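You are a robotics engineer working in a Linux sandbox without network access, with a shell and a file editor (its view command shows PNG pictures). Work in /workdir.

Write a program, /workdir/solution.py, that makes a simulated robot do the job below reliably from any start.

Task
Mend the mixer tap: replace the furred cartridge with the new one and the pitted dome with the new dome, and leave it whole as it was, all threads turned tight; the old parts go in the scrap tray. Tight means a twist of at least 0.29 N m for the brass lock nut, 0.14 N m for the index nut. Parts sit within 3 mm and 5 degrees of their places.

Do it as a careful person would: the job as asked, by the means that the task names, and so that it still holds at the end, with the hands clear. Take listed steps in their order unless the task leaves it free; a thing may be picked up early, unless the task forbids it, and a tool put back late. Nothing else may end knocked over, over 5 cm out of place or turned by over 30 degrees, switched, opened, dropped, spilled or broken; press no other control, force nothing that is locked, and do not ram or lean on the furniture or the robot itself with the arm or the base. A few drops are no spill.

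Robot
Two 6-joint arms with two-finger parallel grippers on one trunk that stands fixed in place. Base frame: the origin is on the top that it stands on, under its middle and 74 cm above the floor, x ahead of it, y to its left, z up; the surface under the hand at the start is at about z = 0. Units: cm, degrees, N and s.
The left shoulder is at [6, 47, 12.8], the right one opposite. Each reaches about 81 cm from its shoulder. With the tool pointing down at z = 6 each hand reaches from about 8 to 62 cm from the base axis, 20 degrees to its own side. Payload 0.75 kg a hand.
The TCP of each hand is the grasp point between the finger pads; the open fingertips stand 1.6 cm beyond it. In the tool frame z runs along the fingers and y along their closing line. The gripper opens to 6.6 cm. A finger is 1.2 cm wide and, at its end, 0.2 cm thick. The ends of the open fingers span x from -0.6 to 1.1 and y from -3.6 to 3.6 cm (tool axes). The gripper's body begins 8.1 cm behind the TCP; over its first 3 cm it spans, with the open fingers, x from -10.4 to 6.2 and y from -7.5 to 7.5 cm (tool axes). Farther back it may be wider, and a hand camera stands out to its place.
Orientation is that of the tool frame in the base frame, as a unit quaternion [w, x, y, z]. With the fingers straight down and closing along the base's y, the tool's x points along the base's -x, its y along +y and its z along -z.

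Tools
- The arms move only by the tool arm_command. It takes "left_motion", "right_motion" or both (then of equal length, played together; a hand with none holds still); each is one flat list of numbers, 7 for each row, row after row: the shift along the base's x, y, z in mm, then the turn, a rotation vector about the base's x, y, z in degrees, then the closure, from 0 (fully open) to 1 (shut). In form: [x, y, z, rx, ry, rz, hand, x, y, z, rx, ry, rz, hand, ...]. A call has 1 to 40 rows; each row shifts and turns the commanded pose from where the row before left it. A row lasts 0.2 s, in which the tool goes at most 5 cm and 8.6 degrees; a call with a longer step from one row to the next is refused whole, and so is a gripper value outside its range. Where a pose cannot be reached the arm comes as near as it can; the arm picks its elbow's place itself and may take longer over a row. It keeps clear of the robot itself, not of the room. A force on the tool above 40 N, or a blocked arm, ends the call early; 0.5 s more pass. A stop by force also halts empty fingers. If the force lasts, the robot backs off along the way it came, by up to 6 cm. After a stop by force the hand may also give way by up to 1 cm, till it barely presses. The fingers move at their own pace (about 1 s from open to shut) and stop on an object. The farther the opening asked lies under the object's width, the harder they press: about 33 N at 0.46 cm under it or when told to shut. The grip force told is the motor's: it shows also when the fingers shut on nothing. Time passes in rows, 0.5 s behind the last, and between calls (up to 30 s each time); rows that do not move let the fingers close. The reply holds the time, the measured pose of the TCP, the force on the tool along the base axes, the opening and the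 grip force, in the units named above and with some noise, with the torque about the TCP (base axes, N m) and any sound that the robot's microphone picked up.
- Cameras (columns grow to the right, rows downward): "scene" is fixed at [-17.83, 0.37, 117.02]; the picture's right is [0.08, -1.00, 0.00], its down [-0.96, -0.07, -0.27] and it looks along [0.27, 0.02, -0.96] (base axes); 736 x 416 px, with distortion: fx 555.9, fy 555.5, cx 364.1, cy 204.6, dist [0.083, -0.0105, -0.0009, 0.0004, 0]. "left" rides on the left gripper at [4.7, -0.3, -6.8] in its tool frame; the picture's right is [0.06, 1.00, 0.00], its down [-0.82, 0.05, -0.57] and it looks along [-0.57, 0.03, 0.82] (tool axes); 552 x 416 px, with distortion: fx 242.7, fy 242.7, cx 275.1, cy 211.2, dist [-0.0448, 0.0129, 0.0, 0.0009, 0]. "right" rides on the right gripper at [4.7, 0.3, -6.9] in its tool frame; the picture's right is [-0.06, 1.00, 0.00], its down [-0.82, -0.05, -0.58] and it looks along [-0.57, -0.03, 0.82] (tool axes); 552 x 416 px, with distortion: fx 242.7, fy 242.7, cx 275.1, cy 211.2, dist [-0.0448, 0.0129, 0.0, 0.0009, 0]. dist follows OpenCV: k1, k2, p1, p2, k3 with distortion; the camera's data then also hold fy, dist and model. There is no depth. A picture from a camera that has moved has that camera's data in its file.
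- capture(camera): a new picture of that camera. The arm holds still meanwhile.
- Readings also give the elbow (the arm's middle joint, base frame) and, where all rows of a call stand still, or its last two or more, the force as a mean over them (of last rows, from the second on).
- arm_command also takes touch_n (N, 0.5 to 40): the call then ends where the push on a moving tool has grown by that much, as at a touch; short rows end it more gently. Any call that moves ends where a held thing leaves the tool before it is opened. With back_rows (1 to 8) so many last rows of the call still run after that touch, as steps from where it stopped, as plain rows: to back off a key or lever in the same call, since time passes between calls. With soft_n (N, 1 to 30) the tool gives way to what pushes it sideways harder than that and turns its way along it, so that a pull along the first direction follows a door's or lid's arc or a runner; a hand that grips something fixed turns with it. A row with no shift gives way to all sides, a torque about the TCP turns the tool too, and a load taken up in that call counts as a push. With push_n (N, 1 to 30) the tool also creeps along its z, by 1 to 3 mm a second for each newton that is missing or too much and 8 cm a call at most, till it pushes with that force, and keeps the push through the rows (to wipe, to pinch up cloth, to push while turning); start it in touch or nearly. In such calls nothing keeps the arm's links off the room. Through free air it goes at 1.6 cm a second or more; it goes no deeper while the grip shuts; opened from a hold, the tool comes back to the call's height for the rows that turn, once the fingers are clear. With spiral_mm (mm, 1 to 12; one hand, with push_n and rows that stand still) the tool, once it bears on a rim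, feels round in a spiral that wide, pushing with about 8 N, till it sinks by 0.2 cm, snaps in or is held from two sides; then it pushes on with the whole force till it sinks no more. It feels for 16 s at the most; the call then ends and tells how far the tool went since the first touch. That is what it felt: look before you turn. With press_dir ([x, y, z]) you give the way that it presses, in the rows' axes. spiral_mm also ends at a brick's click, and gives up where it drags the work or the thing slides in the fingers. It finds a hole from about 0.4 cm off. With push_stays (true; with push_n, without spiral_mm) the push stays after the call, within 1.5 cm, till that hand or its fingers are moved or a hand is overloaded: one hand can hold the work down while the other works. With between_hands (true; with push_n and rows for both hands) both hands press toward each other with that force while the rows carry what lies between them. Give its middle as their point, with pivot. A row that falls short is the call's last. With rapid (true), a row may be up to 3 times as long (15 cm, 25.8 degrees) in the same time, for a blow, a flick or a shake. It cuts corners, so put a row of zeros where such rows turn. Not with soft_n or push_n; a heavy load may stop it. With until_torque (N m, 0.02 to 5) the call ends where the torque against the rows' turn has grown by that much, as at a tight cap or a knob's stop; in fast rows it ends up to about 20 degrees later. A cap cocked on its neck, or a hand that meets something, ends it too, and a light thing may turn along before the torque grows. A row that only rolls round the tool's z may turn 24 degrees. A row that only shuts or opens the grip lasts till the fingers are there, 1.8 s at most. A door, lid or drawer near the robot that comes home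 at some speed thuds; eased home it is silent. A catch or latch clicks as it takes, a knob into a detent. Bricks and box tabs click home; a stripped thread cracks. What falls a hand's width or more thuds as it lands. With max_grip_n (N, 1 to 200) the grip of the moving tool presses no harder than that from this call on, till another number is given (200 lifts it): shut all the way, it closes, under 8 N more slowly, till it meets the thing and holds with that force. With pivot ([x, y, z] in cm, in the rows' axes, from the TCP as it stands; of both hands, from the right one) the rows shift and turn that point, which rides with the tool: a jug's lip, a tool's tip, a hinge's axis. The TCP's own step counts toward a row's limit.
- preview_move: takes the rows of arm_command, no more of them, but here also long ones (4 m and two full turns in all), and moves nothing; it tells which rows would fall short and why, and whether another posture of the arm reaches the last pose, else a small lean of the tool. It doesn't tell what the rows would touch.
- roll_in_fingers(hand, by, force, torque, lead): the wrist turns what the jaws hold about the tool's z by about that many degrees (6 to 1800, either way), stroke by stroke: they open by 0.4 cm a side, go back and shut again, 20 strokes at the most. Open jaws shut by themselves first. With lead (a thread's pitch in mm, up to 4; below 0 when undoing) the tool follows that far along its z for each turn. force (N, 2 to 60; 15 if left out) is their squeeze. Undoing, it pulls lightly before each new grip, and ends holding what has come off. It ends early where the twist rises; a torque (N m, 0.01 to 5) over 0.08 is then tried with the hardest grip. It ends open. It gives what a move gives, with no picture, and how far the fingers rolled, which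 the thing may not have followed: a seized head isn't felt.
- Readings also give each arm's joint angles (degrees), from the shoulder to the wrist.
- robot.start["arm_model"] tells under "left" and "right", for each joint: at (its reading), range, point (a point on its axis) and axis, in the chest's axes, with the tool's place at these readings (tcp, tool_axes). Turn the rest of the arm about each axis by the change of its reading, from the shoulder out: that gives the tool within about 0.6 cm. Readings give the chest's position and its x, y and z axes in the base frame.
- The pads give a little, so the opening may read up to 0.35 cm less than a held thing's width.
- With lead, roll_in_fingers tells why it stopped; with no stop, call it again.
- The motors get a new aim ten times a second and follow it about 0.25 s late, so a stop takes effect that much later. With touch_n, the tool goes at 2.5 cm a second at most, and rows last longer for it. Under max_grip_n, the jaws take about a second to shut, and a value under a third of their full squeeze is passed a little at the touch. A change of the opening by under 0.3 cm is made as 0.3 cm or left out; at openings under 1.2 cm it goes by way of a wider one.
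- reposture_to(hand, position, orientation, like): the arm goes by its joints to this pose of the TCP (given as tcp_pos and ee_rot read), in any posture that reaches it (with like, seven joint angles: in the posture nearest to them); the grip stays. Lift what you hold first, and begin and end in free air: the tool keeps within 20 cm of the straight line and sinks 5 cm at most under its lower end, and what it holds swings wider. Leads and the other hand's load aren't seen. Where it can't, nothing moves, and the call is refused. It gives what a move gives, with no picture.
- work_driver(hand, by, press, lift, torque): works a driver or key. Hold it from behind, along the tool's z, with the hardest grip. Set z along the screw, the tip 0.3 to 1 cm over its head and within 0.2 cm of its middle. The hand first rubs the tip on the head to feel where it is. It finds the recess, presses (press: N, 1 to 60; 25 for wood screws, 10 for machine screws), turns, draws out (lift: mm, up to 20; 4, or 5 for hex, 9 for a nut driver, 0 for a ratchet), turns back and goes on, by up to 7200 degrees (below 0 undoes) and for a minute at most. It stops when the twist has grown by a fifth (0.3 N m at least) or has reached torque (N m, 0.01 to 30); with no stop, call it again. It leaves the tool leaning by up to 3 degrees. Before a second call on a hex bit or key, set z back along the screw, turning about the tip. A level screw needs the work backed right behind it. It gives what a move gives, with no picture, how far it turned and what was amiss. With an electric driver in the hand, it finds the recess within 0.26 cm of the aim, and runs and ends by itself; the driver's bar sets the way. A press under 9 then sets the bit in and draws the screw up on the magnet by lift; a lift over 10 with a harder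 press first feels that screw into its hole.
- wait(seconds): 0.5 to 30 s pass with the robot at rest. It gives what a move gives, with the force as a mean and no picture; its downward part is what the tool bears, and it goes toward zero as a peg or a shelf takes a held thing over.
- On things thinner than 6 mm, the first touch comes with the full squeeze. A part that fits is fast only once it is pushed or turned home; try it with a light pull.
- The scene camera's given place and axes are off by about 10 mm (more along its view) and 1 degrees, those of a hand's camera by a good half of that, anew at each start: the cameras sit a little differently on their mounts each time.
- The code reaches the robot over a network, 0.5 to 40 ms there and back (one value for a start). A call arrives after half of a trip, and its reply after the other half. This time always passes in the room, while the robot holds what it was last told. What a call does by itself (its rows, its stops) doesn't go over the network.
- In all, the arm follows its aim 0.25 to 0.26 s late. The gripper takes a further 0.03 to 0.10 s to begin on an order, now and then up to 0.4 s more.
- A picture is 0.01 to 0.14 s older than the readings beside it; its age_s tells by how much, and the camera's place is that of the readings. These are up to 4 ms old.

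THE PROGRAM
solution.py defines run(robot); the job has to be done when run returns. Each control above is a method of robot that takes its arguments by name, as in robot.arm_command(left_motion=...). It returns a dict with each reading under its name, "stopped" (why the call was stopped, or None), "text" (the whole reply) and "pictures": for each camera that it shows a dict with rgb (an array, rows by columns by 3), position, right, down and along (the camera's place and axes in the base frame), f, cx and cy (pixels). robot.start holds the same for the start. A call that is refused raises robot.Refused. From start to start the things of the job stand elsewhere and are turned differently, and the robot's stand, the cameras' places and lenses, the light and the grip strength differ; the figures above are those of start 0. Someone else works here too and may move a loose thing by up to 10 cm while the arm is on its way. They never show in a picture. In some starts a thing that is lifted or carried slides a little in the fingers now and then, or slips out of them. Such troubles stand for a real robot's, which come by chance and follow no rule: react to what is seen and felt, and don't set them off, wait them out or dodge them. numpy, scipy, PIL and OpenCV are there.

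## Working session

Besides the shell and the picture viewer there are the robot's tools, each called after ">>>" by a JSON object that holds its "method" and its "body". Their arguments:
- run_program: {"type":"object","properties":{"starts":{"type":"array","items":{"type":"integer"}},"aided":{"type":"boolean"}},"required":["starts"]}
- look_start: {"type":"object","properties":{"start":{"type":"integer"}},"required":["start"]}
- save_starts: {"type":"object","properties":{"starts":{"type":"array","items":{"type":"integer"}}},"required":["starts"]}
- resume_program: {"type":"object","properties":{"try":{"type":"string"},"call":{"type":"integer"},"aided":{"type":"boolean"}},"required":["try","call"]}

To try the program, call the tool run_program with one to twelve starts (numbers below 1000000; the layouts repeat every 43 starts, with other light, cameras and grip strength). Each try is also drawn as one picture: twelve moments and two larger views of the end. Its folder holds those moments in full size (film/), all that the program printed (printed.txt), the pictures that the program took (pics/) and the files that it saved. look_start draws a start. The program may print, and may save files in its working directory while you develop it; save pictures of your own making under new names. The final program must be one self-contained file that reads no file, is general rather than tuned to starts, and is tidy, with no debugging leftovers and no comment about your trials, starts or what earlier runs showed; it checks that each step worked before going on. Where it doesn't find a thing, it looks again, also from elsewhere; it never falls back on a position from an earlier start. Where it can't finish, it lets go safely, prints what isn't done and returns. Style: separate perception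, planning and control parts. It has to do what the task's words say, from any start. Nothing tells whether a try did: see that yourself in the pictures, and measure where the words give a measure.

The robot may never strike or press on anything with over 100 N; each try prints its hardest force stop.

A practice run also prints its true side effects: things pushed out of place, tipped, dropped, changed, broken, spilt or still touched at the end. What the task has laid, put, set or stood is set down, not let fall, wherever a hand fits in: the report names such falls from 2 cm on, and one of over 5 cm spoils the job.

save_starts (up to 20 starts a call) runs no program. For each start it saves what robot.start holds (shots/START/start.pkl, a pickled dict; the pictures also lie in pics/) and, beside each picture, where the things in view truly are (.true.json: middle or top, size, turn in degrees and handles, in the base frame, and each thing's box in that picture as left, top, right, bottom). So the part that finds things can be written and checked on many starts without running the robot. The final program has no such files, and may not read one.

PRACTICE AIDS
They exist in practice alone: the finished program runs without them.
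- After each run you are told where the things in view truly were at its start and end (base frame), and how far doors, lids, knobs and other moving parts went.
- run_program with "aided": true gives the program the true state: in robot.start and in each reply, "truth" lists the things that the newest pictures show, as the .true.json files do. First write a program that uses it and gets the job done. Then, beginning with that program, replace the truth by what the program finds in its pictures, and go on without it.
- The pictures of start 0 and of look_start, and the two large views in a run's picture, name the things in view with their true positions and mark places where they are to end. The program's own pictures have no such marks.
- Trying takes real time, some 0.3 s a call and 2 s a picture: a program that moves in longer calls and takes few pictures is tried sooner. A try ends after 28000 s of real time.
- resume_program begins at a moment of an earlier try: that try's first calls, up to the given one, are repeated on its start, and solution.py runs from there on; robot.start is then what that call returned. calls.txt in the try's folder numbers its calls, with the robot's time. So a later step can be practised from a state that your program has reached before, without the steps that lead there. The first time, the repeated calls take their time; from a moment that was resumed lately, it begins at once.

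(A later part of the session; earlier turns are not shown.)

```bash
cd /workdir/dev && sed -n 1,330p p1_see.py
```

```text
# ======================================================================================
# Perception
# ======================================================================================


def ramp(values, low, high):
    return np.clip((values - low) / (high - low), 0.0, 1.0)


def sample(image, pixels):
    """The image at these pixels, interpolated; 0 outside it. An image of bytes reads from 0 to 1."""
    flat = np.asarray(pixels, np.float32).reshape(-1, 2)
    width = 1024
    padded = np.resize(flat, (-(-max(len(flat), 1) // width) * width, 2)).reshape(-1, width, 2)
    values = cv2.remap(image, padded, None, cv2.INTER_LINEAR, borderMode=cv2.BORDER_CONSTANT, borderValue=0)
    values = values.reshape(-1, *image.shape[2:])[:len(flat)].reshape(*np.shape(pixels)[:-1], *image.shape[2:])
    return values / np.float32(255) if image.dtype == np.uint8 else values


def square_grid(reach, step):
    side = np.arange(-int(reach / step), int(reach / step) + 1) * step
    return np.stack(np.meshgrid(side, side), -1)


def level_grid(reach, step):
    return np.pad(square_grid(reach, step), ((0, 0), (0, 0), (0, 1)))


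def grown(mask, size):
    return cv2.dilate(mask.astype(np.uint8), np.ones((size, size), np.uint8)) > 0


def opened(mask, size):
    return cv2.morphologyEx(mask.astype(np.uint8), cv2.MORPH_OPEN, np.ones((size, size), np.uint8)) > 0


def closed(mask, size):
    return ~opened(~mask, size)


def convex(mask):
    hull = cv2.convexHull(cv2.findNonZero(mask.astype(np.uint8)))
    return cv2.fillConvexPoly(np.zeros(mask.shape, np.uint8), hull, 1) > 0


def patches(mask):
    """The connected parts of a mask."""
    count, labels = cv2.connectedComponents(mask.astype(np.uint8))
    return [labels == label for label in range(1, count)]


class View:
    """A picture with its camera: colours relative to the wooden top, and the run of its edges."""

    def __init__(self, rgb, lens, camera, covered=(), joints=None):
        self.lens, self.camera, self.joints = lens, camera, joints
        self.rgb = cv2.GaussianBlur(np.ascontiguousarray(rgb, np.uint8), (0, 0), 0.7)
        mask = np.full(rgb.shape[:2], 255, np.uint8)
        for polygon in covered:
            cv2.fillPoly(mask, [np.round(polygon).astype(np.int32)], 0)
        self.open = cv2.erode(mask, np.ones((7, 7), np.uint8), borderValue=0)
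        tone = np.log(self.rgb + np.float32(8))
        self.paints = self._paints(tone)
        dx, dy = (cv2.Sobel(tone, cv2.CV_32F, *order, scale=1 / 8) for order in ((1, 0), (0, 1)))
        run = np.stack([(dx * dx - dy * dy).mean(2), (2 * dx * dy).mean(2), (dx * dx + dy * dy).mean(2)], -1)
        run = cv2.GaussianBlur(run, (0, 0), 0.7)
        self.grain = run[..., :2] / (run[..., 2:] + 0.05 ** 2) * (self.open[..., None] > 0)

    def _paints(self, tone):
        blue, green = tone[..., 2] - tone[..., 0], tone[..., 1] - tone[..., 0]
        wood = (blue > -1.1) & (blue < -0.45) & (np.abs(green - 0.38 * blue) < 0.1) & (self.open > 0)
        wood_blue, wood_green = (np.median(blue[wood]), np.median(green[wood])) if wood.sum() > 500 else (-0.73, -0.28)
        self.blueness = cool = blue - wood_blue
        tint = green - wood_green - 0.42 * cool
        paints = {
            "wood": ramp(np.abs(cool), 0.33, 0.23) * ramp(np.abs(tint), 0.10, 0.05),
            "grey": ramp(cool, 0.18, 0.33) * ramp(cool, 1.05, 0.85) * ramp(np.abs(tint), 0.16, 0.10),
            "blue": ramp(cool, 0.8, 1.05) * ramp(tint, -0.25, -0.12),
            "red": ramp(tint, -0.12, -0.25),
            "green": ramp(tint, 0.04, 0.11) * ramp(cool, 0.12, 0.3) * ramp(cool, 1.1, 0.9),
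            "brass": ramp(tint, 0.05, 0.12) * ramp(cool, 0.2, 0.0),
        }
        light = tone.mean(2)
        light -= np.median(light[wood] if wood.any() else light)
        paints["white"] = paints["grey"] * ramp(light, -0.2, 0.0)
        paints["mirror"] = np.maximum(paints["grey"], ramp(light, -0.9, -1.2))  # of the ceiling or of the hand
        return {name: (paint * self.open).astype(np.uint8) for name, paint in paints.items()}

    def pixels(self, points):
        local = self.camera.to_local(points)
        return np.where(local[..., 2:] > 1.0, self.lens.project(local), -1e4)

    def on_level(self, pixels, z):
        """Where the rays through these pixels meet the level z."""
        rays = self.lens.rays(pixels) @ self.camera.R.T
        return self.camera.p + rays * ((z - self.camera.p[2]) / np.minimum(rays[:, 2], -1e-3))[:, None]

    def shows(self, paint, points):
        return sample(self.paints[paint], self.pixels(points))

    def sees(self, points):
        return sample(self.open, self.pixels(points))

    def edges_near(self, pixels, normals, reach):
        """The strongest edge across each normal: its place, and whether there is one."""
        steps = np.arange(-reach - 0.75, reach + 0.76, 0.25)
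        colours = sample(self.rgb, pixels[:, None] + normals[:, None] * steps[:, None])
        contrast = np.linalg.norm(colours[:, 6:] - colours[:, :-6], axis=2)
        contrast = cv2.GaussianBlur(contrast, (5, 1), 0)
        best = contrast.argmax(1)
        found = (best > 0) & (best < contrast.shape[1] - 1) & (contrast.max(1) > 0.035) & (sample(self.open, pixels) > 0.9)
        return pixels + normals * steps[3:-3][best][:, None], found


class Shape:
    """A turned part standing on z = 0. A row of its profile, from the foot to the top's middle,
    is (radius, height, whether a rim shows there, the paint up to the next row). `bars` are
    further straight edges; `bore` is the radius of a hole that tells it from things of like outline."""

    SPACING = 0.2

    def __init__(self, profile, bars=(), bore=0.0):
        corners = np.array([row[:2] for row in profile], float)
        self.radii, self.heights = corners.T
        self.radius, self.height = self.radii.max(), self.heights.max()
        self.face = self.heights[self.radii > 0.5 * self.radius].max()
        self.bars, self.bore = np.array(bars, float), bore
        self.size = max(self.height, 2 * self.radius)
        self.angle_step = min(45.0 / self.size, 10.0)  # fine enough for a search
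        steps = np.diff(corners, axis=0)
        normals = np.vstack([[0, -1], unit(steps[:, ::-1] * [1, -1]), [0, 1]])
        self.rings = [(self._ring(r, z, self.SPACING), rim, normals[k:k + 2]) for k, (r, z, rim, _) in enumerate(profile) if r > 0]
        self.walls = np.array([(*point, -step[0] / step[1]) for corner, step in zip(corners, steps) if step[1] > 0.3
                               for point in self._along(corner, step, self.SPACING)])
        painted = {}
        for corner, step, normal, (_, _, _, paint) in zip(corners, steps, normals[1:], profile):
            for r, z in self._along(corner, step, 0.3 * self.radius) if paint else ():
                ring = self._ring(r, z, 0.3 * self.radius)
                painted.setdefault(paint, []).append(np.c_[ring, unit(ring * [1, 1, 0]) * normal[0] + UP * normal[1]])
        self.patches = {paint: np.hsplit(np.vstack(rings), 2) for paint, rings in painted.items()}

    @staticmethod
    def _along(first, step, spacing):
        count = int(np.linalg.norm(step) / spacing) + 1
        return first + step * (np.arange(count)[:, None] + 0.5) / count

    @staticmethod
    def _ring(radius, z, spacing):
        count = max(8, int(2 * np.pi * radius / spacing))
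        angles = 2 * np.pi * (np.arange(count) + 0.5) / count
        return np.c_[radius * np.cos(angles), radius * np.sin(angles), np.full(count, z)]

    def in_sight(self, points, eye):
        """Which of these points of the part it doesn't hide itself."""
        way = points[:, None] + unit(eye - points)[:, None] * np.geomspace(0.1, 8, 14)[:, None]
        outer = np.interp(way[..., 2], self.heights + np.arange(len(self.heights)) * 1e-6, self.radii, 0, 0)
        return ~(np.linalg.norm(way[..., :2], axis=2) < outer - 0.03).any(1)

    def painted(self, eye):
        """For each paint that faces `eye`, the points that show it."""
        painted = {}
        for paint, (points, normals) in self.patches.items():
            shown = self.in_sight(points, eye) & ((unit(eye - points) * normals).sum(1) > 0.4)
            if shown.mean() > 0.2:
                painted[paint] = points[shown]
        return painted

    def outline(self, eye):
        """Points of the edges that show from `eye`, and the edges' directions there."""
        points, runs = [], []
        for ring, rim, normals in self.rings:
            sight = eye - ring
            facing = np.c_[(sight[:, :2] * unit(ring[:, :2])).sum(1), sight[:, 2]] @ normals.T > 0
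            points.append(ring[rim | (facing[:, 0] != facing[:, 1])])
            runs.append(np.cross(UP, points[-1]))
        r, z, slope = self.walls.T
        cosine = (r + slope * (z - eye[2])) / max(np.linalg.norm(eye[:2]), 1e-3)
        grazed = np.abs(cosine) < 1
        for side in (1, -1):
            angle = np.arctan2(eye[1], eye[0]) + side * np.arccos(cosine[grazed])
            outward = np.c_[np.cos(angle), np.sin(angle)]
            points.append(np.c_[outward * r[grazed, None], z[grazed]])
            runs.append(np.cross(np.c_[outward, slope[grazed]], points[-1] - eye))
        for first, last in self.bars:
            points.append(self._along(first, last - first, self.SPACING))
            runs.append(np.tile(last - first, (len(points[-1]), 1)))
        points, runs = np.vstack(points), unit(np.vstack(runs))
        shown = self.in_sight(points, eye)
        return points[shown], runs[shown]


def shoulder(radius, height, rounding, paint, steps=3):
    """Profile rows of a rounded edge, from the wall to just short of the top face."""
    return [(radius - rounding * (1 - np.cos(a)), height - rounding * (1 - np.sin(a)), False, paint)
            for a in np.arange(steps) * np.pi / 2 / steps]


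def dome_shape(wall, top, bore=0.0):
    return Shape([(2.55, 0, True, None), (2.78, 0, True, wall), *shoulder(2.78, 4.4, 1.2, top, 5),
                  (1.58, 4.4, False, top), (1.3, 4.4, True, None)], bore=bore)


def cartridge_shape(head, stem):
    return Shape([(1.75, 0, True, None), (1.75, 2.85, bool(head), head), (1.75, 5.05, False, head), (1.6, 5.2, False, head),
                  (1.2, 5.2, False, head), (1.2, 6.3, False, head), (1.1, 6.4, False, head), (0.46, 6.4, True, stem),
                  (0.46, 8.3, False, stem), (0.22, 8.45, False, stem), (0.22, 10.0, False, None)])


class Part:
    """A part of the tap: how high its foot sits on the tap, and where and how wide it is gripped."""

    def __init__(self, name, shape, seat, grip, width):
        self.name, self.shape, self.seat, self.grip, self.width = name, shape, seat, grip, width
        self.opening = min(MAX_OPENING, width + 1.7)


INDEX_NUT = Part("index nut", Shape([
    (0.3, 0, True, None), (1.2, 0, True, None), *shoulder(1.2, 1.6, 0.3, None, 2), (0.9, 1.6, True, "red"),
    (0.65, 1.6, True, None), (0.48, 1.6, True, "blue"), (0, 1.6, False, None)]), seat=19.7, grip=2.0, width=2.3)
LEVER = Part("lever", Shape([
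    (0.5, 0, True, None), (2.18, 0, True, None), *shoulder(2.18, 2.4, 0.4, None, 2), (1.85, 2.4, True, "mirror"),
    (0.3, 2.4, True, None)], bars=[[(2.5, y, 2.1), (9, y, 3.3)] for y in (1, -1)]), seat=17.3, grip=2.0, width=4.34)
LOCK_NUT = Part("lock nut", Shape([
    (2.0, 0, True, None), (2.36, 0, True, None), (2.36, 3.3, True, "brass"), (1.35, 3.3, True, None)]),
    seat=13.0, grip=2.7, width=4.7)
OLD_DOME = Part("pitted dome", dome_shape("green", "green"), seat=12.9, grip=3.0, width=5.35)
NEW_DOME = Part("new dome", dome_shape(None, "grey", bore=1.3), seat=12.9, grip=3.0, width=5.35)
OLD_CARTRIDGE = Part("furred cartridge", cartridge_shape(None, "brass"), seat=10.6, grip=5.5, width=3.37)
NEW_CARTRIDGE = Part("new cartridge", cartridge_shape("blue", None), seat=10.6, grip=5.5, width=3.37)
TAP_BODY = Shape([(2.7, 0, False, None), (2.7, 12.9, True, None), (2.0, 12.9, False, "brass"), (2.0, 13.9, True, "brass"),
                  (1.8, 13.9, True, None)])
MAST_FOOT = Shape([(5.1, 0, True, "grey"), (5.1, 4.2, True, "grey"), (4.5, 4.2, False, None), (3.6, 4.2, False, None),
                   (3.6, 7.0, False, None)])
MAST_PLACE = np.array([-0.2, 0.0, 0.0])
BOARD_HEIGHT, BOARD_HALF, SPOUT_HEADING = 4.3, np.array([4.5, 7.8]), 120.0
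TRAY_FLOOR, TRAY_RIM, TRAY_HALF = 0.4, 2.5, 6.2

Sighting = namedtuple("Sighting", "pose score")


def standing(point, yaw=0.0):
    return Pose(np.array(point, float), turn(UP * yaw))


def resting(shape, spot, attitude):
    """The pose of a part that rests on an end or on its side, with its middle over `spot`."""
    axis = attitude[:, 2]
    height = shape.radius if abs(axis[2]) < 0.5 else shape.height / 2
    return Pose(spot + UP * height - axis * shape.height / 2, attitude)


def drawn(view, shape, pose):
    """The part's outline at `pose`: points in its own frame, their pixels and the normals there."""
    points, runs = shape.outline(pose.to_local(view.camera.p))
    pixels = view.pixels(pose.to_world(points))
    along = view.pixels(pose.to_world(points + 0.01 * runs)) - pixels
    along /= np.linalg.norm(along, axis=1, keepdims=True) + 1e-9
    return points, pixels, np.c_[along[:, 1], -along[:, 0]]


def edge_match(view, pixels, normals):
    """How well the picture's edges run along an outline; leading axes of `pixels` are hypotheses."""
    doubled = np.c_[normals[:, 0] ** 2 - normals[:, 1] ** 2, 2 * normals[:, 0] * normals[:, 1]]
    seen = np.maximum(sample(view.open, pixels).sum(-1), 0.6 * len(normals) + 1)
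    return (sample(view.grain, pixels) * doubled).sum((-1, -2)) / seen


def paint_share(view, paint, points):
    """How much of these points shows the paint; leading axes of `points` are hypotheses."""
    pixels = view.pixels(points)
    seen = np.maximum(sample(view.open, pixels).sum(-1), 0.6 * points.shape[-2] + 1e-3)
    return sample(view.paints[paint], pixels).sum(-1) / seen


def judge(view, shape, pose):
    """From 0 to 1: how well both the outline and the colours of the part show at `pose`."""
    painted = shape.painted(pose.to_local(view.camera.p))
    for chrome in ("grey", "mirror") if on_side(pose) else ():
        painted.pop(chrome, None)  # it mirrors the wood then
    colour = min((paint_share(view, paint, pose.to_world(points)) for paint, points in painted.items()), default=1.0)
    points, pixels, normals = drawn(view, shape, pose)
    score = max(edge_match(view, pixels, normals), 0.0) * ramp(colour, 0.1, 0.55)
    if shape.bore and not leans(pose):
        hole = np.linalg.norm(points[:, :2], axis=1) < shape.bore + 0.05
        score *= ramp(edge_match(view, pixels[hole], normals[hole]), 0.1, 0.5)
    return float(score)


def align(view, shape, pose, reach, depth):
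    """Shift the part across the line of sight, and by up to `depth` along it, to the best match."""
    _, pixels, normals = drawn(view, shape, pose)
    middle = view.camera.to_local(pose.to_world(UP * shape.face))
    centre, distance = view.lens.project(middle), np.linalg.norm(middle)
    reach *= view.lens.f / max(middle[2], 3.0)
    shifts = square_grid(reach + 1.5, max(1.2, reach / 12)).reshape(-1, 2)
    steps = min(int(depth / distance / 0.035), 10)
    best = (-1.0, 1.0, np.zeros(2))
    for scale in 1 + 0.035 * np.arange(-steps, steps + 1):
        scores = edge_match(view, centre + (pixels - centre) / scale + shifts[:, None], normals)
        if scores.max() > best[0]:
            best = (scores.max(), scale, shifts[scores.argmax()])
    moved = unit(view.lens.rays(centre + best[2])[0]) * distance * best[1]
    return pose.shifted(view.camera.R @ (moved - middle))


def spin(views, shape, pose, reach=180.0):
    """Turn the part about its own axis to where its bars match best."""
    poses = [Pose(pose.p, pose.R @ turn(UP * angle)) for angle in np.arange(-reach, reach, 1.5)]
    points = np.vstack([np.linspace(first, last, 20) for first, last in shape.bars])
    runs = np.repeat(shape.bars[:, 1] - shape.bars[:, 0], 20, axis=0)
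    inside = np.linspace(*shape.bars.mean(0), 20)

    def match(view, turned):
        pixels = view.pixels(turned.to_world(points))
        along = view.pixels(turned.to_world(points + 1e-3 * runs)) - pixels
        normals = along[:, ::-1] * [1, -1] / (np.linalg.norm(along, axis=1, keepdims=True) + 1e-9)
        return edge_match(view, pixels, normals) + paint_share(view, "grey", turned.to_world(inside))

    return max(poses, key=lambda turned: sum(match(view, turned) for view in views))


def refine(views, shape, pose, prior, spread):
    """Fit the outline to the edges. `spread`: how far the place and the turn may lie from `prior`."""
    spread = np.maximum(np.asarray(spread, float), 1e-3)
    middle = UP * shape.face

    def moved(x):
        rotation = turn(x[3:]) @ pose.R
```

```bash
cd /workdir/dev && sed -n 331,640p p1_see.py
```

```text
        return Pose(pose.to_world(middle) + x[:3] - rotation @ middle, rotation)

    def misfit(x):
        now = moved(x)
        gaps = np.concatenate([((view.pixels(now.to_world(points)) - edges) * normals).sum(1)
                               for view, points, edges, normals in pairs])
        stray = np.r_[now.to_world(middle) - prior.to_world(middle), rotvec_of(now.R @ prior.R.T)] / spread
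        return np.r_[np.sign(gaps) * np.sqrt(np.log1p((gaps / 0.7) ** 2)) * 0.7, stray]

    x = np.zeros(6)
    for reach in (3.0, 2.0, 1.5):
        pairs = []
        for view in views:
            points, pixels, normals = drawn(view, shape, moved(x))
            edges, found = view.edges_near(pixels, normals, reach)
            pairs.append((view, points[found], edges[found], normals[found]))
        x = least_squares(misfit, x, x_scale=np.minimum(spread, [0.3, 0.3, 0.3, 3, 3, 3]), max_nfev=12).x
    return moved(x)


def colour_seeds(view, shape, near, reach, count):
    """Places around `near`, on its level, where the part's colours stand out from their surroundings."""
    places = level_grid(reach, 0.25 * shape.radius) + near.p
    shown = view.sees(places + near.R[:, 2] * shape.face) > 0
    turned = Pose(np.zeros(3), near.R)
    around = turned.to_world([level(a) * 1.6 * shape.radius + UP * shape.face for a in range(0, 360, 30)])
    contrast = np.zeros(places.shape[:2], np.float32)
    for paint, (points, _) in shape.patches.items():
        points = turned.to_world(points[::len(points) // 40 + 1])
        scores = [paint_share(view, paint, some + points) - 0.6 * paint_share(view, paint, some + around)
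                  for some in np.array_split(places[shown][:, None], shown.sum() // 2000 + 1)]
        contrast[shown] += np.concatenate(scores) / len(shape.patches)
    peaks = np.argwhere((contrast >= cv2.dilate(contrast, np.ones((5, 5), np.uint8))) & (contrast > 0.15))
    peaks = sorted(map(tuple, peaks), key=lambda peak: -contrast[peak])[:count]
    return [Pose(places[peak], near.R) for peak in peaks]


def find(view, shape, near, reach, depth=0.3, count=6, guesses=()):
    """Sightings of a part within `reach` of the pose `near` and `depth` of its level, the best first."""
    sightings = []
    for seed in [*guesses, *colour_seeds(view, shape, near, reach, count)]:
        pose = align(view, shape, seed, 0.3 * shape.radius, depth)
        if len(shape.bars):
            pose = spin([view], shape, pose)
        spread = [3, 3, depth / 2, 0, 0, 10 if len(shape.bars) else 0]
        pose = refine([view], shape, pose, Pose(seed.p, pose.R), spread)
        sightings.append(Sighting(pose, judge(view, shape, pose)))
    return sorted(sightings, key=lambda sighting: -sighting.score)


def most_seen(sightings):
    """The pose that the sightings agree on best, given a list of them for each view; or None."""
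    def support(one):
        return one.score + sum(max((seen.score for seen in some if np.linalg.norm(seen.pose.p - one.pose.p) < 1.5), default=0)
                               for some in sightings)

    best = max(itertools.chain(*sightings), key=support, default=None)
    return best and best.pose


def find_held(view, shape, expected):
    """A sighting of the held part, in a frame at the fingers whose x is level and whose y is their closing line.

    The part may have slid across that line or tipped about it."""
    slides = np.array([(x, 0, z) for x in np.arange(-1.2, 1.21, 0.1) for z in np.arange(-1.8, 1.0, 0.14)])
    swivel = 10 if len(shape.bars) else 0
    centred = Pose(expected.p * [1, 0, 1] - [0, expected.R[1, 2] * shape.height / 2 * by_ends(expected), 0], expected.R)
    options = []
    for tilt in (0, 4, -4, 9, -9, 15, -15):
        pose = Pose(np.zeros(3), turn([0, tilt, 0])) @ centred
        for _ in range(2 if swivel else 1):
            points, _, normals = drawn(view, shape, pose)
            matches = edge_match(view, view.pixels(pose.to_world(points) + slides[:, None]), normals)
            pose = pose.shifted(slides[matches.argmax()])
            if swivel:
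                pose = spin([view], shape, pose, 15.0)
        pose = refine([view], shape, pose, pose, [1, 0.1, 1, 0.5, 1.5, swivel])
        options.append((Sighting(pose, judge(view, shape, pose)), abs(tilt)))
    return max(options, key=lambda option: option[0].score - 0.006 * option[1])[0]


def find_on_tap(view, shape, seat, rise):
    """The best sighting of a part on the tap's axis, at most `rise` above its seat."""
    poses = [seat.shifted(UP * z) for z in np.arange(0.0, rise + 0.01, 0.3)]
    if len(shape.bars):
        poses = [spin([view], shape, pose, 9.0) for pose in poses]
    poses = sorted(poses, key=lambda pose: -judge(view, shape, pose))[:4]
    fits = [refine([view], shape, pose, pose, [0.08, 0.08, 0.3, 0, 0, 5 if len(shape.bars) else 0]) for pose in poses]
    return max((Sighting(pose, judge(view, shape, pose)) for pose in fits), key=lambda sighting: sighting.score)


def best_fit(views, shape, poses, shifts, spread):
    """The best sighting in all views together, from trying each of these poses with each of these shifts."""
    options = []
    for pose in poses:
        matches = 0.0
        for view in views:
            points, _, normals = (some[::3] for some in drawn(view, shape, pose))
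            matches += edge_match(view, view.pixels(pose.to_world(points) + shifts[:, None]), normals)
        options.append((matches.max(), pose.shifted(shifts[matches.argmax()])))
    sightings = []
    for _, pose in sorted(options, key=lambda option: -option[0])[:6]:
        if len(shape.bars) and not on_side(pose):
            pose = spin(views, shape, pose)
        for _ in range(2):
            pose = refine(views, shape, pose, pose, spread)
        sightings.append(Sighting(pose, np.mean([judge(view, shape, pose) for view in views])))
    return max(sightings, key=lambda sighting: sighting.score)


def find_leaning(views, shape, seat, rise):
    """The best sighting of a part that may lean on the tap, at most `rise` above its seat; upright in case of doubt."""
    step, swivel = shape.angle_step, 5 if len(shape.bars) else 0
    rises = UP * np.arange(0, rise, 0.2)[:, None]
    upright = best_fit(views, shape, [seat], rises, [0.08, 0.08, 0.3, 0, 0, swivel])
    tilts = [(x, y, 0) for x, y in square_grid(5 * step, step).reshape(-1, 2) if np.hypot(x, y) < 5.1 * step]
    shifts = (level_grid(1.0, 0.2).reshape(-1, 1, 3) + rises).reshape(-1, 3)
    leaning = best_fit(views, shape, [Pose(seat.p, turn(tilt) @ seat.R) for tilt in tilts], shifts,
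                       [0.5, 0.5, 0.5, step, step, swivel])
    return upright if upright.score > leaning.score - 0.06 else leaning


def find_fallen(views, shape, spot):
    """The pose of a part that covers `spot`, upright, on its side or upside down; or None."""
    if len(shape.bars):
        reach, tips = 2.6, [np.eye(3), turn([0, -175, 0])] + [turn([0, 7, 0]) @ turn([side, 0, 0]) for side in (90, -90)]
    else:
        reach, tips = 0.6, [turn([tip, 0, 0]) for tip in (0, 90, 180)]
    shifts = level_grid(shape.size / 2 + reach, 0.2).reshape(-1, 3)
    sightings = []
    for tip in tips:
        pointed = len(shape.bars) or abs(tip[2, 2]) < 0.5
        poses = [resting(shape, spot, turn(UP * yaw) @ tip) for yaw in np.arange(0, 360 if pointed else 1, shape.angle_step)]
        sightings.append(best_fit(views, shape, poses, shifts, [0.5, 0.5, 0.2, 0, 0, 5 if pointed else 0]))
    best = max(sightings, key=lambda sighting: sighting.score + (0.0 if leans(sighting.pose) else 0.1))
    return best.pose if best.score > min(0.28, 0.52 / np.sqrt(shape.size)) else None  # short outlines match by chance


def find_covered(views, vacant, height):
    """The middles of the patches among the `vacant` places where all views show something at this height."""
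    step = 0.3
    low, high = vacant.min(0), vacant.max(0)
    places = level_grid((high - low).max() / 2, step) + at_height((low + high) / 2, height)
    seen = np.sum([view.sees(places) > 0.9 for view in views], 0) >= 2
    free = np.max([view.shows(paint, places) for view in views for paint in ("wood", "red")], 0) > 0.5
    covered = seen & ~free & (cKDTree(vacant[:, :2]).query(places[..., :2])[0] < 0.75)
    return [places[patch].mean(0) for patch in patches(covered) if patch.sum() * step ** 2 > 0.5]


def spot_is_bare(view, shape, pose):
    grid = level_grid(shape.radius + 1.5, 0.4)
    disc = grid[np.linalg.norm(grid, axis=2) < shape.radius + 1.5]
    under_bars = [np.linspace(first, last, 12) * [1, 1, 0] for first, last in shape.bars]
    return paint_share(view, "wood", pose.to_world(np.vstack([disc, *under_bars]))) > 0.93


def find_tray(views, near, reach):
    """The red tray's pose, or None unless the pictures show all of its rim."""
    step = 0.25
    places = level_grid(reach, step) + at_height(near, TRAY_RIM)
    red, wood = (np.max([view.shows(paint, places) for view in views], 0) > 0.5 for paint in ("red", "wood"))
    unseen = np.max([view.sees(places) for view in views], 0) < 0.5
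    red &= ~wood
    if not red.any():
        return None
    tray = max(patches(grown(red, 3)), key=np.sum) & red
    centre, sides, angle = cv2.minAreaRect(places[tray][:, :2].astype(np.float32))
    cut_off = grown(tray, 3)[unseen].sum() * step > 12
    if cut_off or min(sides) < 2 * TRAY_HALF - 0.5 or max(sides) > 2 * TRAY_HALF + 4:
        return None
    return standing((*centre, 0), angle + (90 if sides[1] > sides[0] else 0))


def finger_shadows(lens, mount, opening):
    """The two parts of a hand camera's picture that the fingers cover."""
    shadows = []
    for side in (1, -1):
        corners = np.array([[-2.7, 0.6, -5.4], [-0.1, 0, 1.6], [0.9, 0, 1.6], [0.9, 0.2, 1.55], [1.85, 2.3, -3.2]])
        pixels = lens.project(mount.to_local((corners + [0, opening / 2, 0]) * [1, side, 1]))
        heel = pixels[1] + unit(pixels[0] - pixels[1]) * 900
        shadows.append(np.vstack([heel, pixels[1:], pixels[-1] + [[side * 25, -22], [side * 900, -60], [side * 900, 900]]]))
    return shadows


class Calibration:
    """Finds an arm's errors, and the tap's place, from pictures of the fingers and of the tap."""

    FINGER_EDGES = [([0.886, 0.198, 1.54], [1.83, 2.285, -3.2], np.linspace(0.03, 0.7, 14), 1),
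                    ([0.856, 0.007, 1.596], [-0.074, -0.007, 1.565], np.linspace(0.25, 0.75, 5), -1),
                    ([-0.097, -0.006, 1.608], [-2.647, 0.709, -5.373], np.linspace(0.02, 0.9, 16), -1)]
    SCREWS = np.array([[x, y, BOARD_HEIGHT] for x in (3.4, -3.4) for y in (6.6, -6.6)])
    SPREAD = np.array([1.5, 1, 1, 3, 2, 3, 0.6, 0.5, 0.6, 0.4, 0.4, 0.4])

    def __init__(self, model):
        self.model = model
        self.finger_marks, self.marks = None, []
        self.tap, self.tap_guess, self.tap_spread = np.zeros(3), np.zeros(3), np.ones(3)

    def expect_tap(self, pose, spread, yaw_spread):
        self.tap = np.r_[pose.p[:2], heading(pose.R[:, 0])]
        self.tap_guess, self.tap_spread = self.tap.copy(), np.array([spread, spread, yaw_spread])

    def tap_pose(self, tap=None):
        x, y, yaw = self.tap if tap is None else tap
        return standing((x, y, 0), yaw)

    def _finger_outline(self, mount, opening):
        """Pixels along the fingers' edges, and the outward normals there."""
        points, runs = [], []
        for side, (first, last, shares, outward) in itertools.product((1, -1), self.FINGER_EDGES):
            run = np.subtract(last, first)
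            points.append((first + run * shares[:, None] + [0, opening / 2, 0]) * [1, side, 1])
            runs.append(np.tile(run * [1, side, 1] * side * outward * 1e-3, (len(shares), 1)))
        points, runs = np.vstack(points), np.vstack(runs)
        pixels = self.model.lens.project(mount.to_local(points))
        along = unit(self.model.lens.project(mount.to_local(points + runs)) - pixels)
        return pixels, along[:, ::-1] * [1, -1]

    def fit_fingers(self, rgb, opening):
        """Place the camera on the hand by the fingers' edges; returns the share of them that fits."""
        grey = cv2.GaussianBlur(rgb.astype(np.float32).mean(2), (0, 0), 0.7)
        tone, mount = np.log(grey + 15), self.model.given_mount

        def contrast(shift):
            pixels, normals = self._finger_outline(mount.shifted(shift), opening)
            return np.clip(sample(tone, pixels + 4 * normals) - sample(tone, pixels - 4 * normals), -0.2, 0.7).mean()

        shifts = itertools.product(np.linspace(-1.8, 1.8, 19), np.linspace(-1.4, 1.4, 15), np.linspace(-2, 2, 11))
        self.model.errors[6:] = np.r_[max(shifts, key=contrast), 0, 0, 0]
        for reach in (9, 4, 2):
            pixels, normals = self._finger_outline(self.model.mount(), opening)
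            across = pixels[:, None] + normals[:, None] * np.arange(-reach, reach + 0.01, 0.1)[:, None]
            rise = sample(grey, across + normals[:, None]) - sample(grey, across - normals[:, None])
            best = rise.argmax(1)
            inside = np.all((pixels > 12) & (pixels < np.array(grey.shape[::-1]) - 12), axis=1)
            found = (best > 0) & (best < rise.shape[1] - 1) & (rise.max(1) > 15) & inside
            self.finger_marks = (opening, across[np.arange(len(best)), best], normals, found)
            self.solve()
        return float(np.sum(np.abs(self._finger_misfit(self.model.errors)) < 1.0) / inside.sum())

    def _finger_misfit(self, errors):
        opening, edges, normals, found = self.finger_marks
        return ((self._finger_outline(self.model.mount(errors), opening)[0] - edges) * normals).sum(1)[found]

    def _mark_misfit(self, errors, tap):
        gaps = [self.model.lens.project(self.model.camera(joints, errors).to_local(self.tap_pose(tap).to_world(points))) - pixels
                for joints, points, pixels in self.marks]
        return np.vstack([np.zeros((0, 2)), *gaps])

    def solve(self):
        def misfit(x):
            return np.r_[x[:12] / self.SPREAD, (x[12:] - self.tap_guess) / self.tap_spread,
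                         self._finger_misfit(x[:12]), 2 * self._mark_misfit(x[:12], x[12:]).ravel()]

        x = least_squares(misfit, np.r_[self.model.errors, self.tap], loss="soft_l1", f_scale=1.5, max_nfev=25).x
        self.model.errors, self.tap = x[:12], x[12:]

    def _screws_in(self, view, reach):
        """The board's screws that show near their expected places: points of the tap, and pixels."""
        blobs = cv2.GaussianBlur(view.blueness, (0, 0), 1.4) - cv2.GaussianBlur(view.blueness, (0, 0), 4)
        around = 8 * np.array([level(a)[:2] for a in range(0, 360, 30)])
        marks = []
        for point, pixel in zip(self.SCREWS, view.pixels(self.tap_pose().to_world(self.SCREWS))):
            window = np.round(pixel) + square_grid(reach, 1.0).reshape(-1, 2)
            peak = window[sample(blobs, window).argmax()]
            top, sides = sample(blobs, peak[None])[0], sample(blobs, peak + np.array([[[-1, 0], [1, 0]], [[0, -1], [0, 1]]]))
            if top > max(0.08, sides.max()) and sample(view.paints["wood"], peak + around).min() > 0.4:
                marks.append((point, peak + (sides[:, 0] - sides[:, 1]) / (2 * (sides.sum(1) - 2 * top))))
        return marks

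    def fit_tap(self, views, shape, height, reach, screws):
        """Fit to the tap's topmost part, whose foot is at `height`, and to the screws within so many pixels."""
        self.marks = []
        for view in views:
            view.camera = self.model.camera(view.joints)
            marks = self._screws_in(view, screws) if screws else []
            for seen in find(view, shape, self.tap_pose().shifted(UP * height), reach, depth=0.6 * reach, count=2)[:1]:
                if seen.score > 0.25:
                    marks.append((UP * (height + shape.face), view.pixels(seen.pose.to_world(UP * shape.face))))
            if marks:
                self.marks.append((view.joints, *map(np.array, zip(*marks))))
        self.solve()
        for view in views:
            view.camera = self.model.camera(view.joints)

    def quality(self):
        """How many marks fit to within a pixel."""
        return int(np.sum(np.linalg.norm(self._mark_misfit(self.model.errors, self.tap), axis=1) < 1.0))

    def swing(self, angle):
        """Turn the whole calibrated frame about the shoulder, which pictures of the tap leave open."""
        pivot = at_height(self.model.chain.shoulder, 0)
        self.model.errors[0] += angle
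        self.tap = np.r_[(turn(UP * angle) @ (self.tap_pose().p - pivot) + pivot)[:2], self.tap[2] + angle]

    def agree_with(self, tap):
        """Turn and shift the whole calibrated frame so that the tap has this pose in it."""
        self.swing(wrap(heading(tap.R[:, 0]) - self.tap[2]))
        self.model.chain.shift(tap.p - self.tap_pose().p)
        self.tap[:2] = tap.p[:2]
```

```bash
cd /workdir/dev && cat p2_plan.py
```

```text
# ======================================================================================
# Planning
# ======================================================================================

Grasp = namedtuple("Grasp", "pose room cost")

Thread = namedtuple("Thread", "pitch turns tight")
THREADS = {LOCK_NUT: Thread(0.15, 3.0, 0.29), INDEX_NUT: Thread(0.08, 4.5, 0.14)}

# How a part goes onto the tap: the height at which its foot would catch if it were off centre,
# the height below which it may be let go, and the push that it may take to get there.
Fitting = namedtuple("Fitting", "entry deep force")
FITTINGS = {NEW_CARTRIDGE: Fitting(13.9, 13.65, 22.0), LOCK_NUT: Fitting(15.9, 13.85, 4.0),
            NEW_DOME: Fitting(16.3, 13.3, 5.0), LEVER: Fitting(20.6, 17.7, 10.0), INDEX_NUT: Fitting(20.6, 20.4, 2.0)}

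# Turns and pitches of the hand at a fallen part: those from which it can tip the part up, and those that only move it.
TIPPING, MOVING = [(0, 50), (180, -40)], list(itertools.product((0, 180), (0, 20, -20, 35, -35)))
LEVER_LENGTH, ROCKING = 9.4, 42.0

# Where the fingertips press on a push fit: the height of a face above its foot, and their opening.
Push = namedtuple("Push", "face opening")
PUSHES = {NEW_CARTRIDGE: Push(5.2, 2.75), LEVER: Push(2.4, 1.8)}


def column(centre, radius, top, bottom=0.0):
    """Points on the wall of an upright cylinder."""
    ring = np.array([level(a) for a in np.arange(0, 360, min(60.0, 40.0 / radius))]) * radius
    return np.vstack([ring + at_height(centre, z) for z in np.arange(top, bottom, -1.0)])


def slab(pose, xs, ys, top):
    """Points that fill the upper part of a block."""
    sides = [np.linspace(low, high, int(high - low) + 2) for low, high in (xs, ys)]
    return pose.to_world(list(itertools.product(*sides, np.arange(top, max(0, top - 4), -1.5))))


def middle_of(part, pose):
    return pose.to_world(UP * part.shape.height / 2)


def surface(shape, pose):
    bars = [np.linspace(first, last, 10) for first, last in shape.bars]
    walls = [column((0, 0), r, z, z - 0.1) for r, z, _ in shape.walls[::3]]
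    return pose.to_world(np.vstack([ring[::3] for ring, _, _ in shape.rings] + walls + bars + [UP * shape.face]))


MAST = np.vstack([column(MAST_PLACE, 5.1, 4.2), column(MAST_PLACE, 4.4, 6.5, 4), column(MAST_PLACE, 3.3, 10.5, 6),
                  *[column(MAST_PLACE - [0.36 * (z - 8), 0, 0], 2.3, z, z - 1) for z in range(11, 50)]])


class Bench:
    """What is known of the work place: the tap, the parts, and where the top is bare."""

    LOW, EASEL_HEIGHT, EASEL_SLOPE = 3.0, 29.0, 2.75
    MOST_PROUD = 3.5

    def __init__(self):
        self.tap, self.tray, self.lever_heading = None, None, None
        self.mounted = [OLD_CARTRIDGE, LOCK_NUT, OLD_DOME, LEVER, INDEX_NUT]
        self.proud = 0.0  # how far the topmost part stands above its seat
        self.loose, self.fallen = {}, set()  # a fallen part may lie any way up
        self.cells = np.stack(np.meshgrid(np.arange(-14.0, 80), np.arange(-72.0, 48), [0.0], indexing="ij"), -1)[:, :, 0]
        self.seen, self.bare, self.white, self.easel = (np.zeros(self.cells.shape[:2], bool) for _ in range(4))

    def note(self, view):
        near = np.linalg.norm(self.cells - view.camera.p, axis=2) < 3.2 * view.camera.p[2]
        self.seen |= near & (view.sees(self.cells) > 0.9)
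        self.bare |= near & (view.shows("wood", self.cells) > 0.6)
        self.white |= near & (view.shows("white", self.cells) > 0.5)

    def seat(self, part, axis=None):
        return standing(at_height(self.tap.p if axis is None else axis, part.seat), self.lever_heading)

    def put_on(self, part, foot):
        self.mounted.append(part)
        self.proud = float(np.clip(foot - part.seat, 0.0, self.MOST_PROUD))

    def take_off(self, part):
        self.mounted.remove(part)
        self.proud = 0.0

    def lose(self, part, point):
        self.loose[part] = standing(self.ground(point))
        self.fallen.add(part)

    @property
    def top(self):
        tops = [part.seat + part.shape.height + (1.0 if part is LEVER else 0.0) for part in self.mounted]
        return max([TAP_BODY.height] + tops) + self.proud

    def fixtures(self):
        spout = self.tap @ standing((0, 0, 0), SPOUT_HEADING)
        board = slab(self.tap, *np.outer(BOARD_HALF, [-1, 1]), BOARD_HEIGHT)
        hoses = slab(self.tap, (4.5, 12), (-4.5, 4.5), 1.5)
        return np.vstack([board, hoses, slab(spout, (0, 12.3), (-1.7, 1.7), 11.0), surface(TAP_BODY, self.tap), MAST])

    def things(self, without=None):
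        points = [self.fixtures()]
        points += [surface(part.shape, self.seat(part)) for part in self.mounted if part is not without]
        points += [surface(part.shape, pose) for part, pose in self.loose.items() if part is not without]
        if LEVER in self.mounted:  # the hand rises straight up, so it must not get under the bar
            points += [surface(LEVER.shape, self.seat(LEVER).shifted(-UP * z)) for z in (3, 6, 9)]
        if self.tray is not None:
            side = np.linspace(-TRAY_HALF, TRAY_HALF, 18)
            points += [(self.tray @ standing((0, 0, 0), yaw)).to_world([(TRAY_HALF, y, TRAY_RIM) for y in side])
                       for yaw in (0, 90, 180, 270)]
        return np.vstack(points)

    def covered(self):
        """The cells that are covered by anything but the known things."""
        known = cKDTree(self.things()[:, :2]).query(self.cells[..., :2])[0] < 2.2
        return self.seen & ~self.bare & ~known & ~self.in_tray(self.cells)

    def find_easel(self):
        """Outline the leaflet's easel, a large white thing. It is hollow, with the top showing under it,
        so the outline is made convex and takes in the white specks near it. The back wall is marked with it."""
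        ahead = self.cells[..., 0]
        white = self.covered() & self.white & (ahead > 5)
        self.easel = opened(closed(white, 5), 7)
        for patch in patches(self.easel & (ahead < 62)):
            self.easel |= convex(patch | (white & (ahead < 62) & grown(patch, 21)))

    def clutter(self):
        """Points on the easel, whose near face slopes back, and on whatever else covers the top."""
        tops = np.minimum(self.LOW + self.EASEL_SLOPE * np.cumsum(self.easel, axis=0), self.EASEL_HEIGHT)
        rim = self.easel & grown(~self.easel, 3)
        return np.vstack([self.cells[opened(self.covered(), 2)] + UP * self.LOW,
                          *[self.cells[rim & (tops > z)] + UP * z for z in np.arange(self.LOW, self.EASEL_HEIGHT, 2.0)],
                          (self.cells + UP * tops[..., None])[:, ::2][self.easel[:, ::2]]])

    def obstacles(self, without=None):
        return np.vstack([self.things(without), self.clutter()]) if self.tap else np.zeros((0, 3))

    def hazards(self, spot):
        """The obstacles for a hand that comes low over an unknown thing: any clutter near it may be tall."""
        clutter = self.clutter()
        near = clutter[np.linalg.norm((clutter - spot)[:, :2], axis=1) < 15]
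        return np.vstack([self.obstacles(), *[near + UP * z for z in range(3, 16, 3)]])

    def in_tray(self, points, margin=0.0):
        if self.tray is None:
            return np.zeros(np.shape(points)[:-1], bool)
        return np.abs(self.tray.to_local(points)[..., :2]).max(-1) < TRAY_HALF - margin

    def ground(self, point):
        """The point of the top, or of the tray's floor, below this one."""
        return at_height(point, TRAY_FLOOR if self.in_tray(point) else 0.0)

    def room_for(self, part, points):
        """How far these points lie, seen from above, from anything but this part."""
        return cKDTree(self.obstacles(part)[:, :2]).query(points[..., :2])[0]

    def vacant(self, part, middle):
        """The cells of the top and of the tray around `middle` on which nothing but this part is known to be."""
        cells = self.cells[(self.bare | self.in_tray(self.cells)) & ~self.easel]
        return cells[(self.room_for(part, cells) > 1.2) & (np.linalg.norm(cells - middle, axis=1) < 20)]

    def parking_spots(self, part, shoulder, avoid):
        """Roomy bare spots within easy reach, as the poses that the part is to have there; the best first."""
        points = np.vstack([self.obstacles(part), self.cells[~self.bare], *avoid])
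        heights = np.minimum(points[:, 2], 12.0)
        trees = [(cKDTree(points[heights >= z][:, :2]), 0.3 * z) for z in (0, 4, 10)]
        spots = self.cells[self.bare]
        reach = np.linalg.norm((spots - shoulder)[:, :2], axis=1)
        inboard = (spots[:, 0] > shoulder[0]) & (np.abs(spots[:, 1]) < abs(shoulder[1]) + 10)
        spots = spots[(reach > 25) & (reach < 45) & inboard & ~self.in_tray(spots)]
        options = []
        for turned in (40, -40, 80, -80) if len(part.shape.bars) else (0,):
            yaws = np.arctan2(*(spots - shoulder).T[1::-1]) + np.radians(turned)
            ends = spots + np.c_[np.cos(yaws), np.sin(yaws), 0 * yaws] * (6.0 if len(part.shape.bars) else 0.0)
            room = np.min([tree.query(places[:, :2])[0] - extra for tree, extra in trees for places in (spots, ends)], 0)
            merit = np.minimum(room, 9.0) - 0.06 * np.linalg.norm(spots - self.tap.p, axis=1) - 0.005 * abs(turned)
            options += [(merit[k], room[k], spots[k], np.degrees(yaws[k])) for k in np.argsort(merit)[-1:]]
        options.sort(key=lambda option: -option[0])
        return [standing(spot, yaw) for _, room, spot, yaw in options if room > part.shape.radius + 1.5]

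    def tray_spot(self, part):
        """The corner of the tray that is farthest from what lies in it."""
        inset = TRAY_HALF - part.shape.radius - 1.3
        corners = self.tray.to_world([(x, y, TRAY_FLOOR) for x in (inset, -inset) for y in (inset, -inset)])
        others = [pose.p for other, pose in self.loose.items() if other is not part and self.in_tray(pose.p)]
        return max(corners, key=lambda corner: np.linalg.norm(corner - (others or [self.tap.p]), axis=1).min())


def clearance(model, q, opening, obstacles):
    """The least distance from the hand and the arm at these joint readings to the obstacles and the top."""
    tool, joints, _ = model.chain.links(q + model.offsets)
    half = opening / 2
    boxes = np.array([[-0.6, 1.1, half, half + 0.6, 0.6, 1.6], [-1.1, 1.4, half, half + 1.3, -1.0, 0.6],
                      [-1.9, 2.0, half, half + 2.3, -3.2, -1.0], [-2.9, 2.9, half, half + 2.7, -7.8, -3.2],
                      [-2.5, 2.5, 0, 7.6, -11.0, -7.7], [3.0, 6.3, 0, 1.4, -10.5, -7.0],
                      [-11.5, -3.0, 0, 2.7, -14.5, -9.3], [-3.6, 3.6, 0, 3.6, -24.0, -8.5]])
    local = tool.to_local(obstacles)
    local = local[np.abs(local + [0, 0, 10]).max(1) < 18]
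    local[:, 1] = np.abs(local[:, 1])
    outside = np.maximum(boxes[:, None, 0::2] - local, local - boxes[:, None, 1::2])
    room = (np.linalg.norm(np.maximum(outside, 0), axis=2) + np.minimum(outside.max(2), 0)).min(initial=10.0)
    body = [corner for x0, x1, _, y, z0, z1 in boxes[4:] for corner in itertools.product((x0, x1), (-y, y), (z0, z1))]
    room = min(room, tool.to_world(body)[:, 2].min())
    high = obstacles[obstacles[:, 2] > 8]
    for first, last in ((joints[1], joints[2]), (joints[2], joints[4])):
        share = np.clip((high - first) @ (last - first) / np.sum((last - first) ** 2), 0, 1)
        room = min(room, np.linalg.norm(high - first - share[:, None] * (last - first), axis=1).min(initial=14.0) - 4.0)
    return room


def room_on_way_up(model, pose, opening, obstacles):
    """The least clearance at this pose and on the way from it up to the height of crossings."""
    q, above = model.joints_for(pose), model.reaching(Pose(at_height(pose.p, max(pose.p[2], 24.0)), pose.R))
    path = above and model.line(q, above, 2.5)
    return min(clearance(model, joints, opening, obstacles) for joints in [q, *path]) if path else -np.inf


def choose_grasp(model, obstacles, poses, opening, rise):
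    """The roomiest, plainest of these poses of the hand from which it can rise by so much; or None."""
    def fuss(pose):
        slant = np.degrees(np.arccos(min(-pose.R[2, 2], 1.0)))
        return 0.025 * slant + 0.002 * abs(wrap(yaw_of(pose) - heading(pose.p - model.chain.shoulder)))

    best = None
    for pose in sorted(poses, key=fuss):
        if best and best.cost < fuss(pose) - 2.5:
            break
        q = model.joints_for(pose)
        if q is None or abs(q[5]) > 165 or model.joints_for(pose.shifted(UP * rise)) is None:
            continue
        room = clearance(model, q, opening, obstacles)
        cost = fuss(pose) - min(room, 2.5) + 2 * max(0.0, 1.2 - room)
        if best is None or cost < best.cost:
            best = Grasp(pose, room, cost)
    return best


def low_grasp(model, obstacles, part, contact, attitudes):
    """A free pose of the hand, with one of these yaws and pitches, whose fingertips close on `contact`; or None."""
    tips = Pose(np.array([-0.25, 0, -1]), np.eye(3))
    poses = [hand_pose(at_height(contact, max(contact[2], 1.25)), yaw, pitch) @ tips for yaw, pitch in attitudes]
    grasp = choose_grasp(model, obstacles, poses, part.opening, 5.0)
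    return grasp.pose if grasp and room_on_way_up(model, grasp.pose, part.opening, obstacles) > 0.2 else None


def fallen_grasp(model, obstacles, part, place, attitudes):
    """A grasp on the wall of a part that lies on its side or upside down, in one of these attitudes; or None.

    Fingers that slant toward the part's foot can tip it up by a quarter turn."""
    if part is LEVER:
        askew = () if on_side(place) else (0, 35, -35) if attitudes is MOVING else (0,)
        yaws = [heading(place.R[:, 0]) + angle for angle in askew]
    else:
        yaws = [heading(-place.R[:, 2])] if on_side(place) else range(0, 360, 15)
    return low_grasp(model, obstacles, part, place.to_world(UP * (part.grip - 1.0)),
                     [(yaw + turned, pitch) for yaw in yaws for turned, pitch in attitudes])


def end_grasp(model, obstacles, part, place):
    """A grasp on the two ends of a short part that lies on its side, above its middle; or None."""
    if not on_side(place) or part.shape.height > part.width:
        return None
    return low_grasp(model, obstacles, part, middle_of(part, place) + UP * 0.7,
                     [(heading(place.R[:, 2]) + 90 + turned, pitch) for turned, pitch in MOVING if abs(pitch) < 30])


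def tipping_grasps(model, obstacles, part, place):
    """The poses of the hand that it takes to tip the part up where it lies: for the lever two, else one; or None."""
    if part is not LEVER:
        grasps = [fallen_grasp(model, obstacles, part, place, TIPPING)]
    elif cKDTree(obstacles[obstacles[:, 2] > 4, :2]).query(surface(part.shape, place)[:, :2])[0].min() > 5:
        grasps = [fallen_grasp(model, obstacles, part, place, [attitude]) for attitude in TIPPING]
    else:
        return None
    return grasps if all(grasps) else None


def lever_swing(place, last):
    """Poses of the hand, ending near `last`, that swing the lever's hub down to `place` about the tip of its bar."""
    along = level(heading(place.R[:, 0]))
    hub = at_height(place.to_world(UP * (LEVER.grip - 1.0)), 1.4)
    poses = []
    for slope in np.arange(66.0, 10.0, -2.5):
        flatter = turn(np.cross(along, UP) * max(slope - 30.0, 0.0) * 0.45)
        moved = at_height(hub, 0) + LEVER_LENGTH * (along * (1 - np.cos(np.radians(slope))) + UP * np.sin(np.radians(slope)))
        poses.append(Pose(moved + flatter @ (last.p - hub), flatter @ last.R))
    return poses


def upright_pitch(hold):
    """The pitch of the hand at which a part that it holds this way stands upright."""
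    return float(np.degrees(np.arctan2(-hold.R[0, 2], -hold.R[2, 2])))


def resting_poses(part, hold, spot, yaws):
    """Poses of a held part on `spot`, as nearly upright as the hand can bring it.

    Held by its ends, it is put on the edge of its foot, so that it rocks upright when the fingers draw back."""
    if by_ends(hold):
        lean = turn([-np.sign(hold.R[2, 1]) * ROCKING, 0, 0])
        return [Pose(spot + UP * part.shape.radius * np.sin(np.radians(ROCKING)), turn(UP * yaw) @ lean) for yaw in yaws]
    tip = min((0, 90, -90, 180), key=lambda angle: max(abs(wrap(upright_pitch(hold) + angle - 7)), 55))
    return [resting(part.shape, spot, turn(UP * (yaw + tip)) @ turn(-hold.R[1] * tip)) for yaw in yaws]


def leaning_grasp(model, part, place):
    """A grasp of a leaning part whose fingers close square to its axis, along a line as level as can be."""
    contact = place.to_world(UP * (part.grip - 1.0))
    angles = range(55, 126, 5) if part is LEVER else range(0, 180, 5)
    across = min((place.R @ level(angle) for angle in angles), key=lambda line: abs(line[2]))
    for share, closing in itertools.product((1.0, 0.5, 0.0), (across, -across)):
        down = -share * place.R[:, 2] - (1 - share) * UP
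        down = unit(down - closing * (down @ closing))
        grasp = Pose(contact - down, np.c_[np.cross(closing, down), closing, down])
        if all(model.joints_for(grasp.shifted(UP * rise)) is not None for rise in (0.0, 3.0)):
            return grasp
    raise Trouble(f"the fingers can't get at the {part.name}")


def viewpoint(model, obstacles, target, yaw, slant, height, sides):
    """A free pose at this height or above whose camera sees `target` over the fingers, off the middle by one of `sides`."""
    sides = sorted(sides, key=lambda side: np.linalg.norm(target + level(yaw + 90) * side - model.chain.shoulder))
    pitches = sorted(range(0, 46, 5), key=lambda pitch: abs(pitch - slant))
    for extra, pitch, side in itertools.product((0, 5, 10, 15), pitches, sides):
        pose = hand_pose(at_height(target, height + extra), yaw, pitch)
        camera = (pose @ model.mount()).p
        ahead = (camera[2] - target[2]) * np.tan(np.radians(pitch + 13)) - (pose.p - camera) @ level(yaw)
        pose = pose.shifted(level(yaw + 90) * side - level(yaw) * ahead)
        q = model.joints_for(pose)
        if q is None or q[2] < Chain.BENT_ELBOW or abs(q[0]) > 105 or np.linalg.norm((pose.p - model.chain.shoulder)[:2]) < 14:
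            continue
        if room_on_way_up(model, pose, MAX_OPENING, obstacles) > 2:
            return pose
    return None


def survey_poses(model):
    """High poses whose pictures cover the top around the arm: first the far part, then the near one."""
    shoulder = at_height(model.chain.shoulder, 0)
    inward = -np.sign(shoulder[1])
    stations = [(30, 30, 35), (30, 60, 35), (30, 90, 35), (30, 95, 0), (30, 60, 0), (18, 70, 0), (18, 25, 0),
                (30, 25, 0), (30, -10, 0)]
    return [hand_pose(shoulder + level(inward * swing) * reach + UP * 35, inward * swing, pitch)
            for reach, swing, pitch in stations]


def rest_pose(model):
    return hand_pose(at_height(model.chain.shoulder, 36) + level(0) * 24, 0)


def crossing(model, q, goal, height, opening, obstacles):
    """The two poses above the start and the goal between which the hand crosses, as low as is safe; or None."""
    start, best = model.tool(q), (-np.inf, None)
    for extra in (0, 4, 8, 12):
        z = max(height + extra, min(start.p[2], 36.0), goal.p[2])
        vias = [model.reaching(Pose(at_height(pose.p, z), pose.R)) for pose in (start, goal)]
        path = model.line(model.joints_for(vias[0]), vias[1], 2.5) if all(vias) else None
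        to_mast = [clearance(model, joints, opening, MAST) for joints in path or ()]
        if path and min(to_mast) >= min(to_mast[0], 1.5):
            room = min(clearance(model, joints, opening, obstacles) for joints in path) if len(obstacles) else 10.0
            if room > best[0] + 0.3:
                best = (room, vias)
            if room > 1.2:
                break
    return best[1]


def route(model, q, goal, *conditions):
    """The poses to pass on the way to `goal`: straight across, or else by way of the rest pose; or None."""
    vias = crossing(model, q, goal, *conditions)
    if vias:
        return vias
    first = crossing(model, q, rest_pose(model), *conditions)
    second = first and crossing(model, model.joints_for(first[1]), goal, *conditions)
    return second and first + second
```

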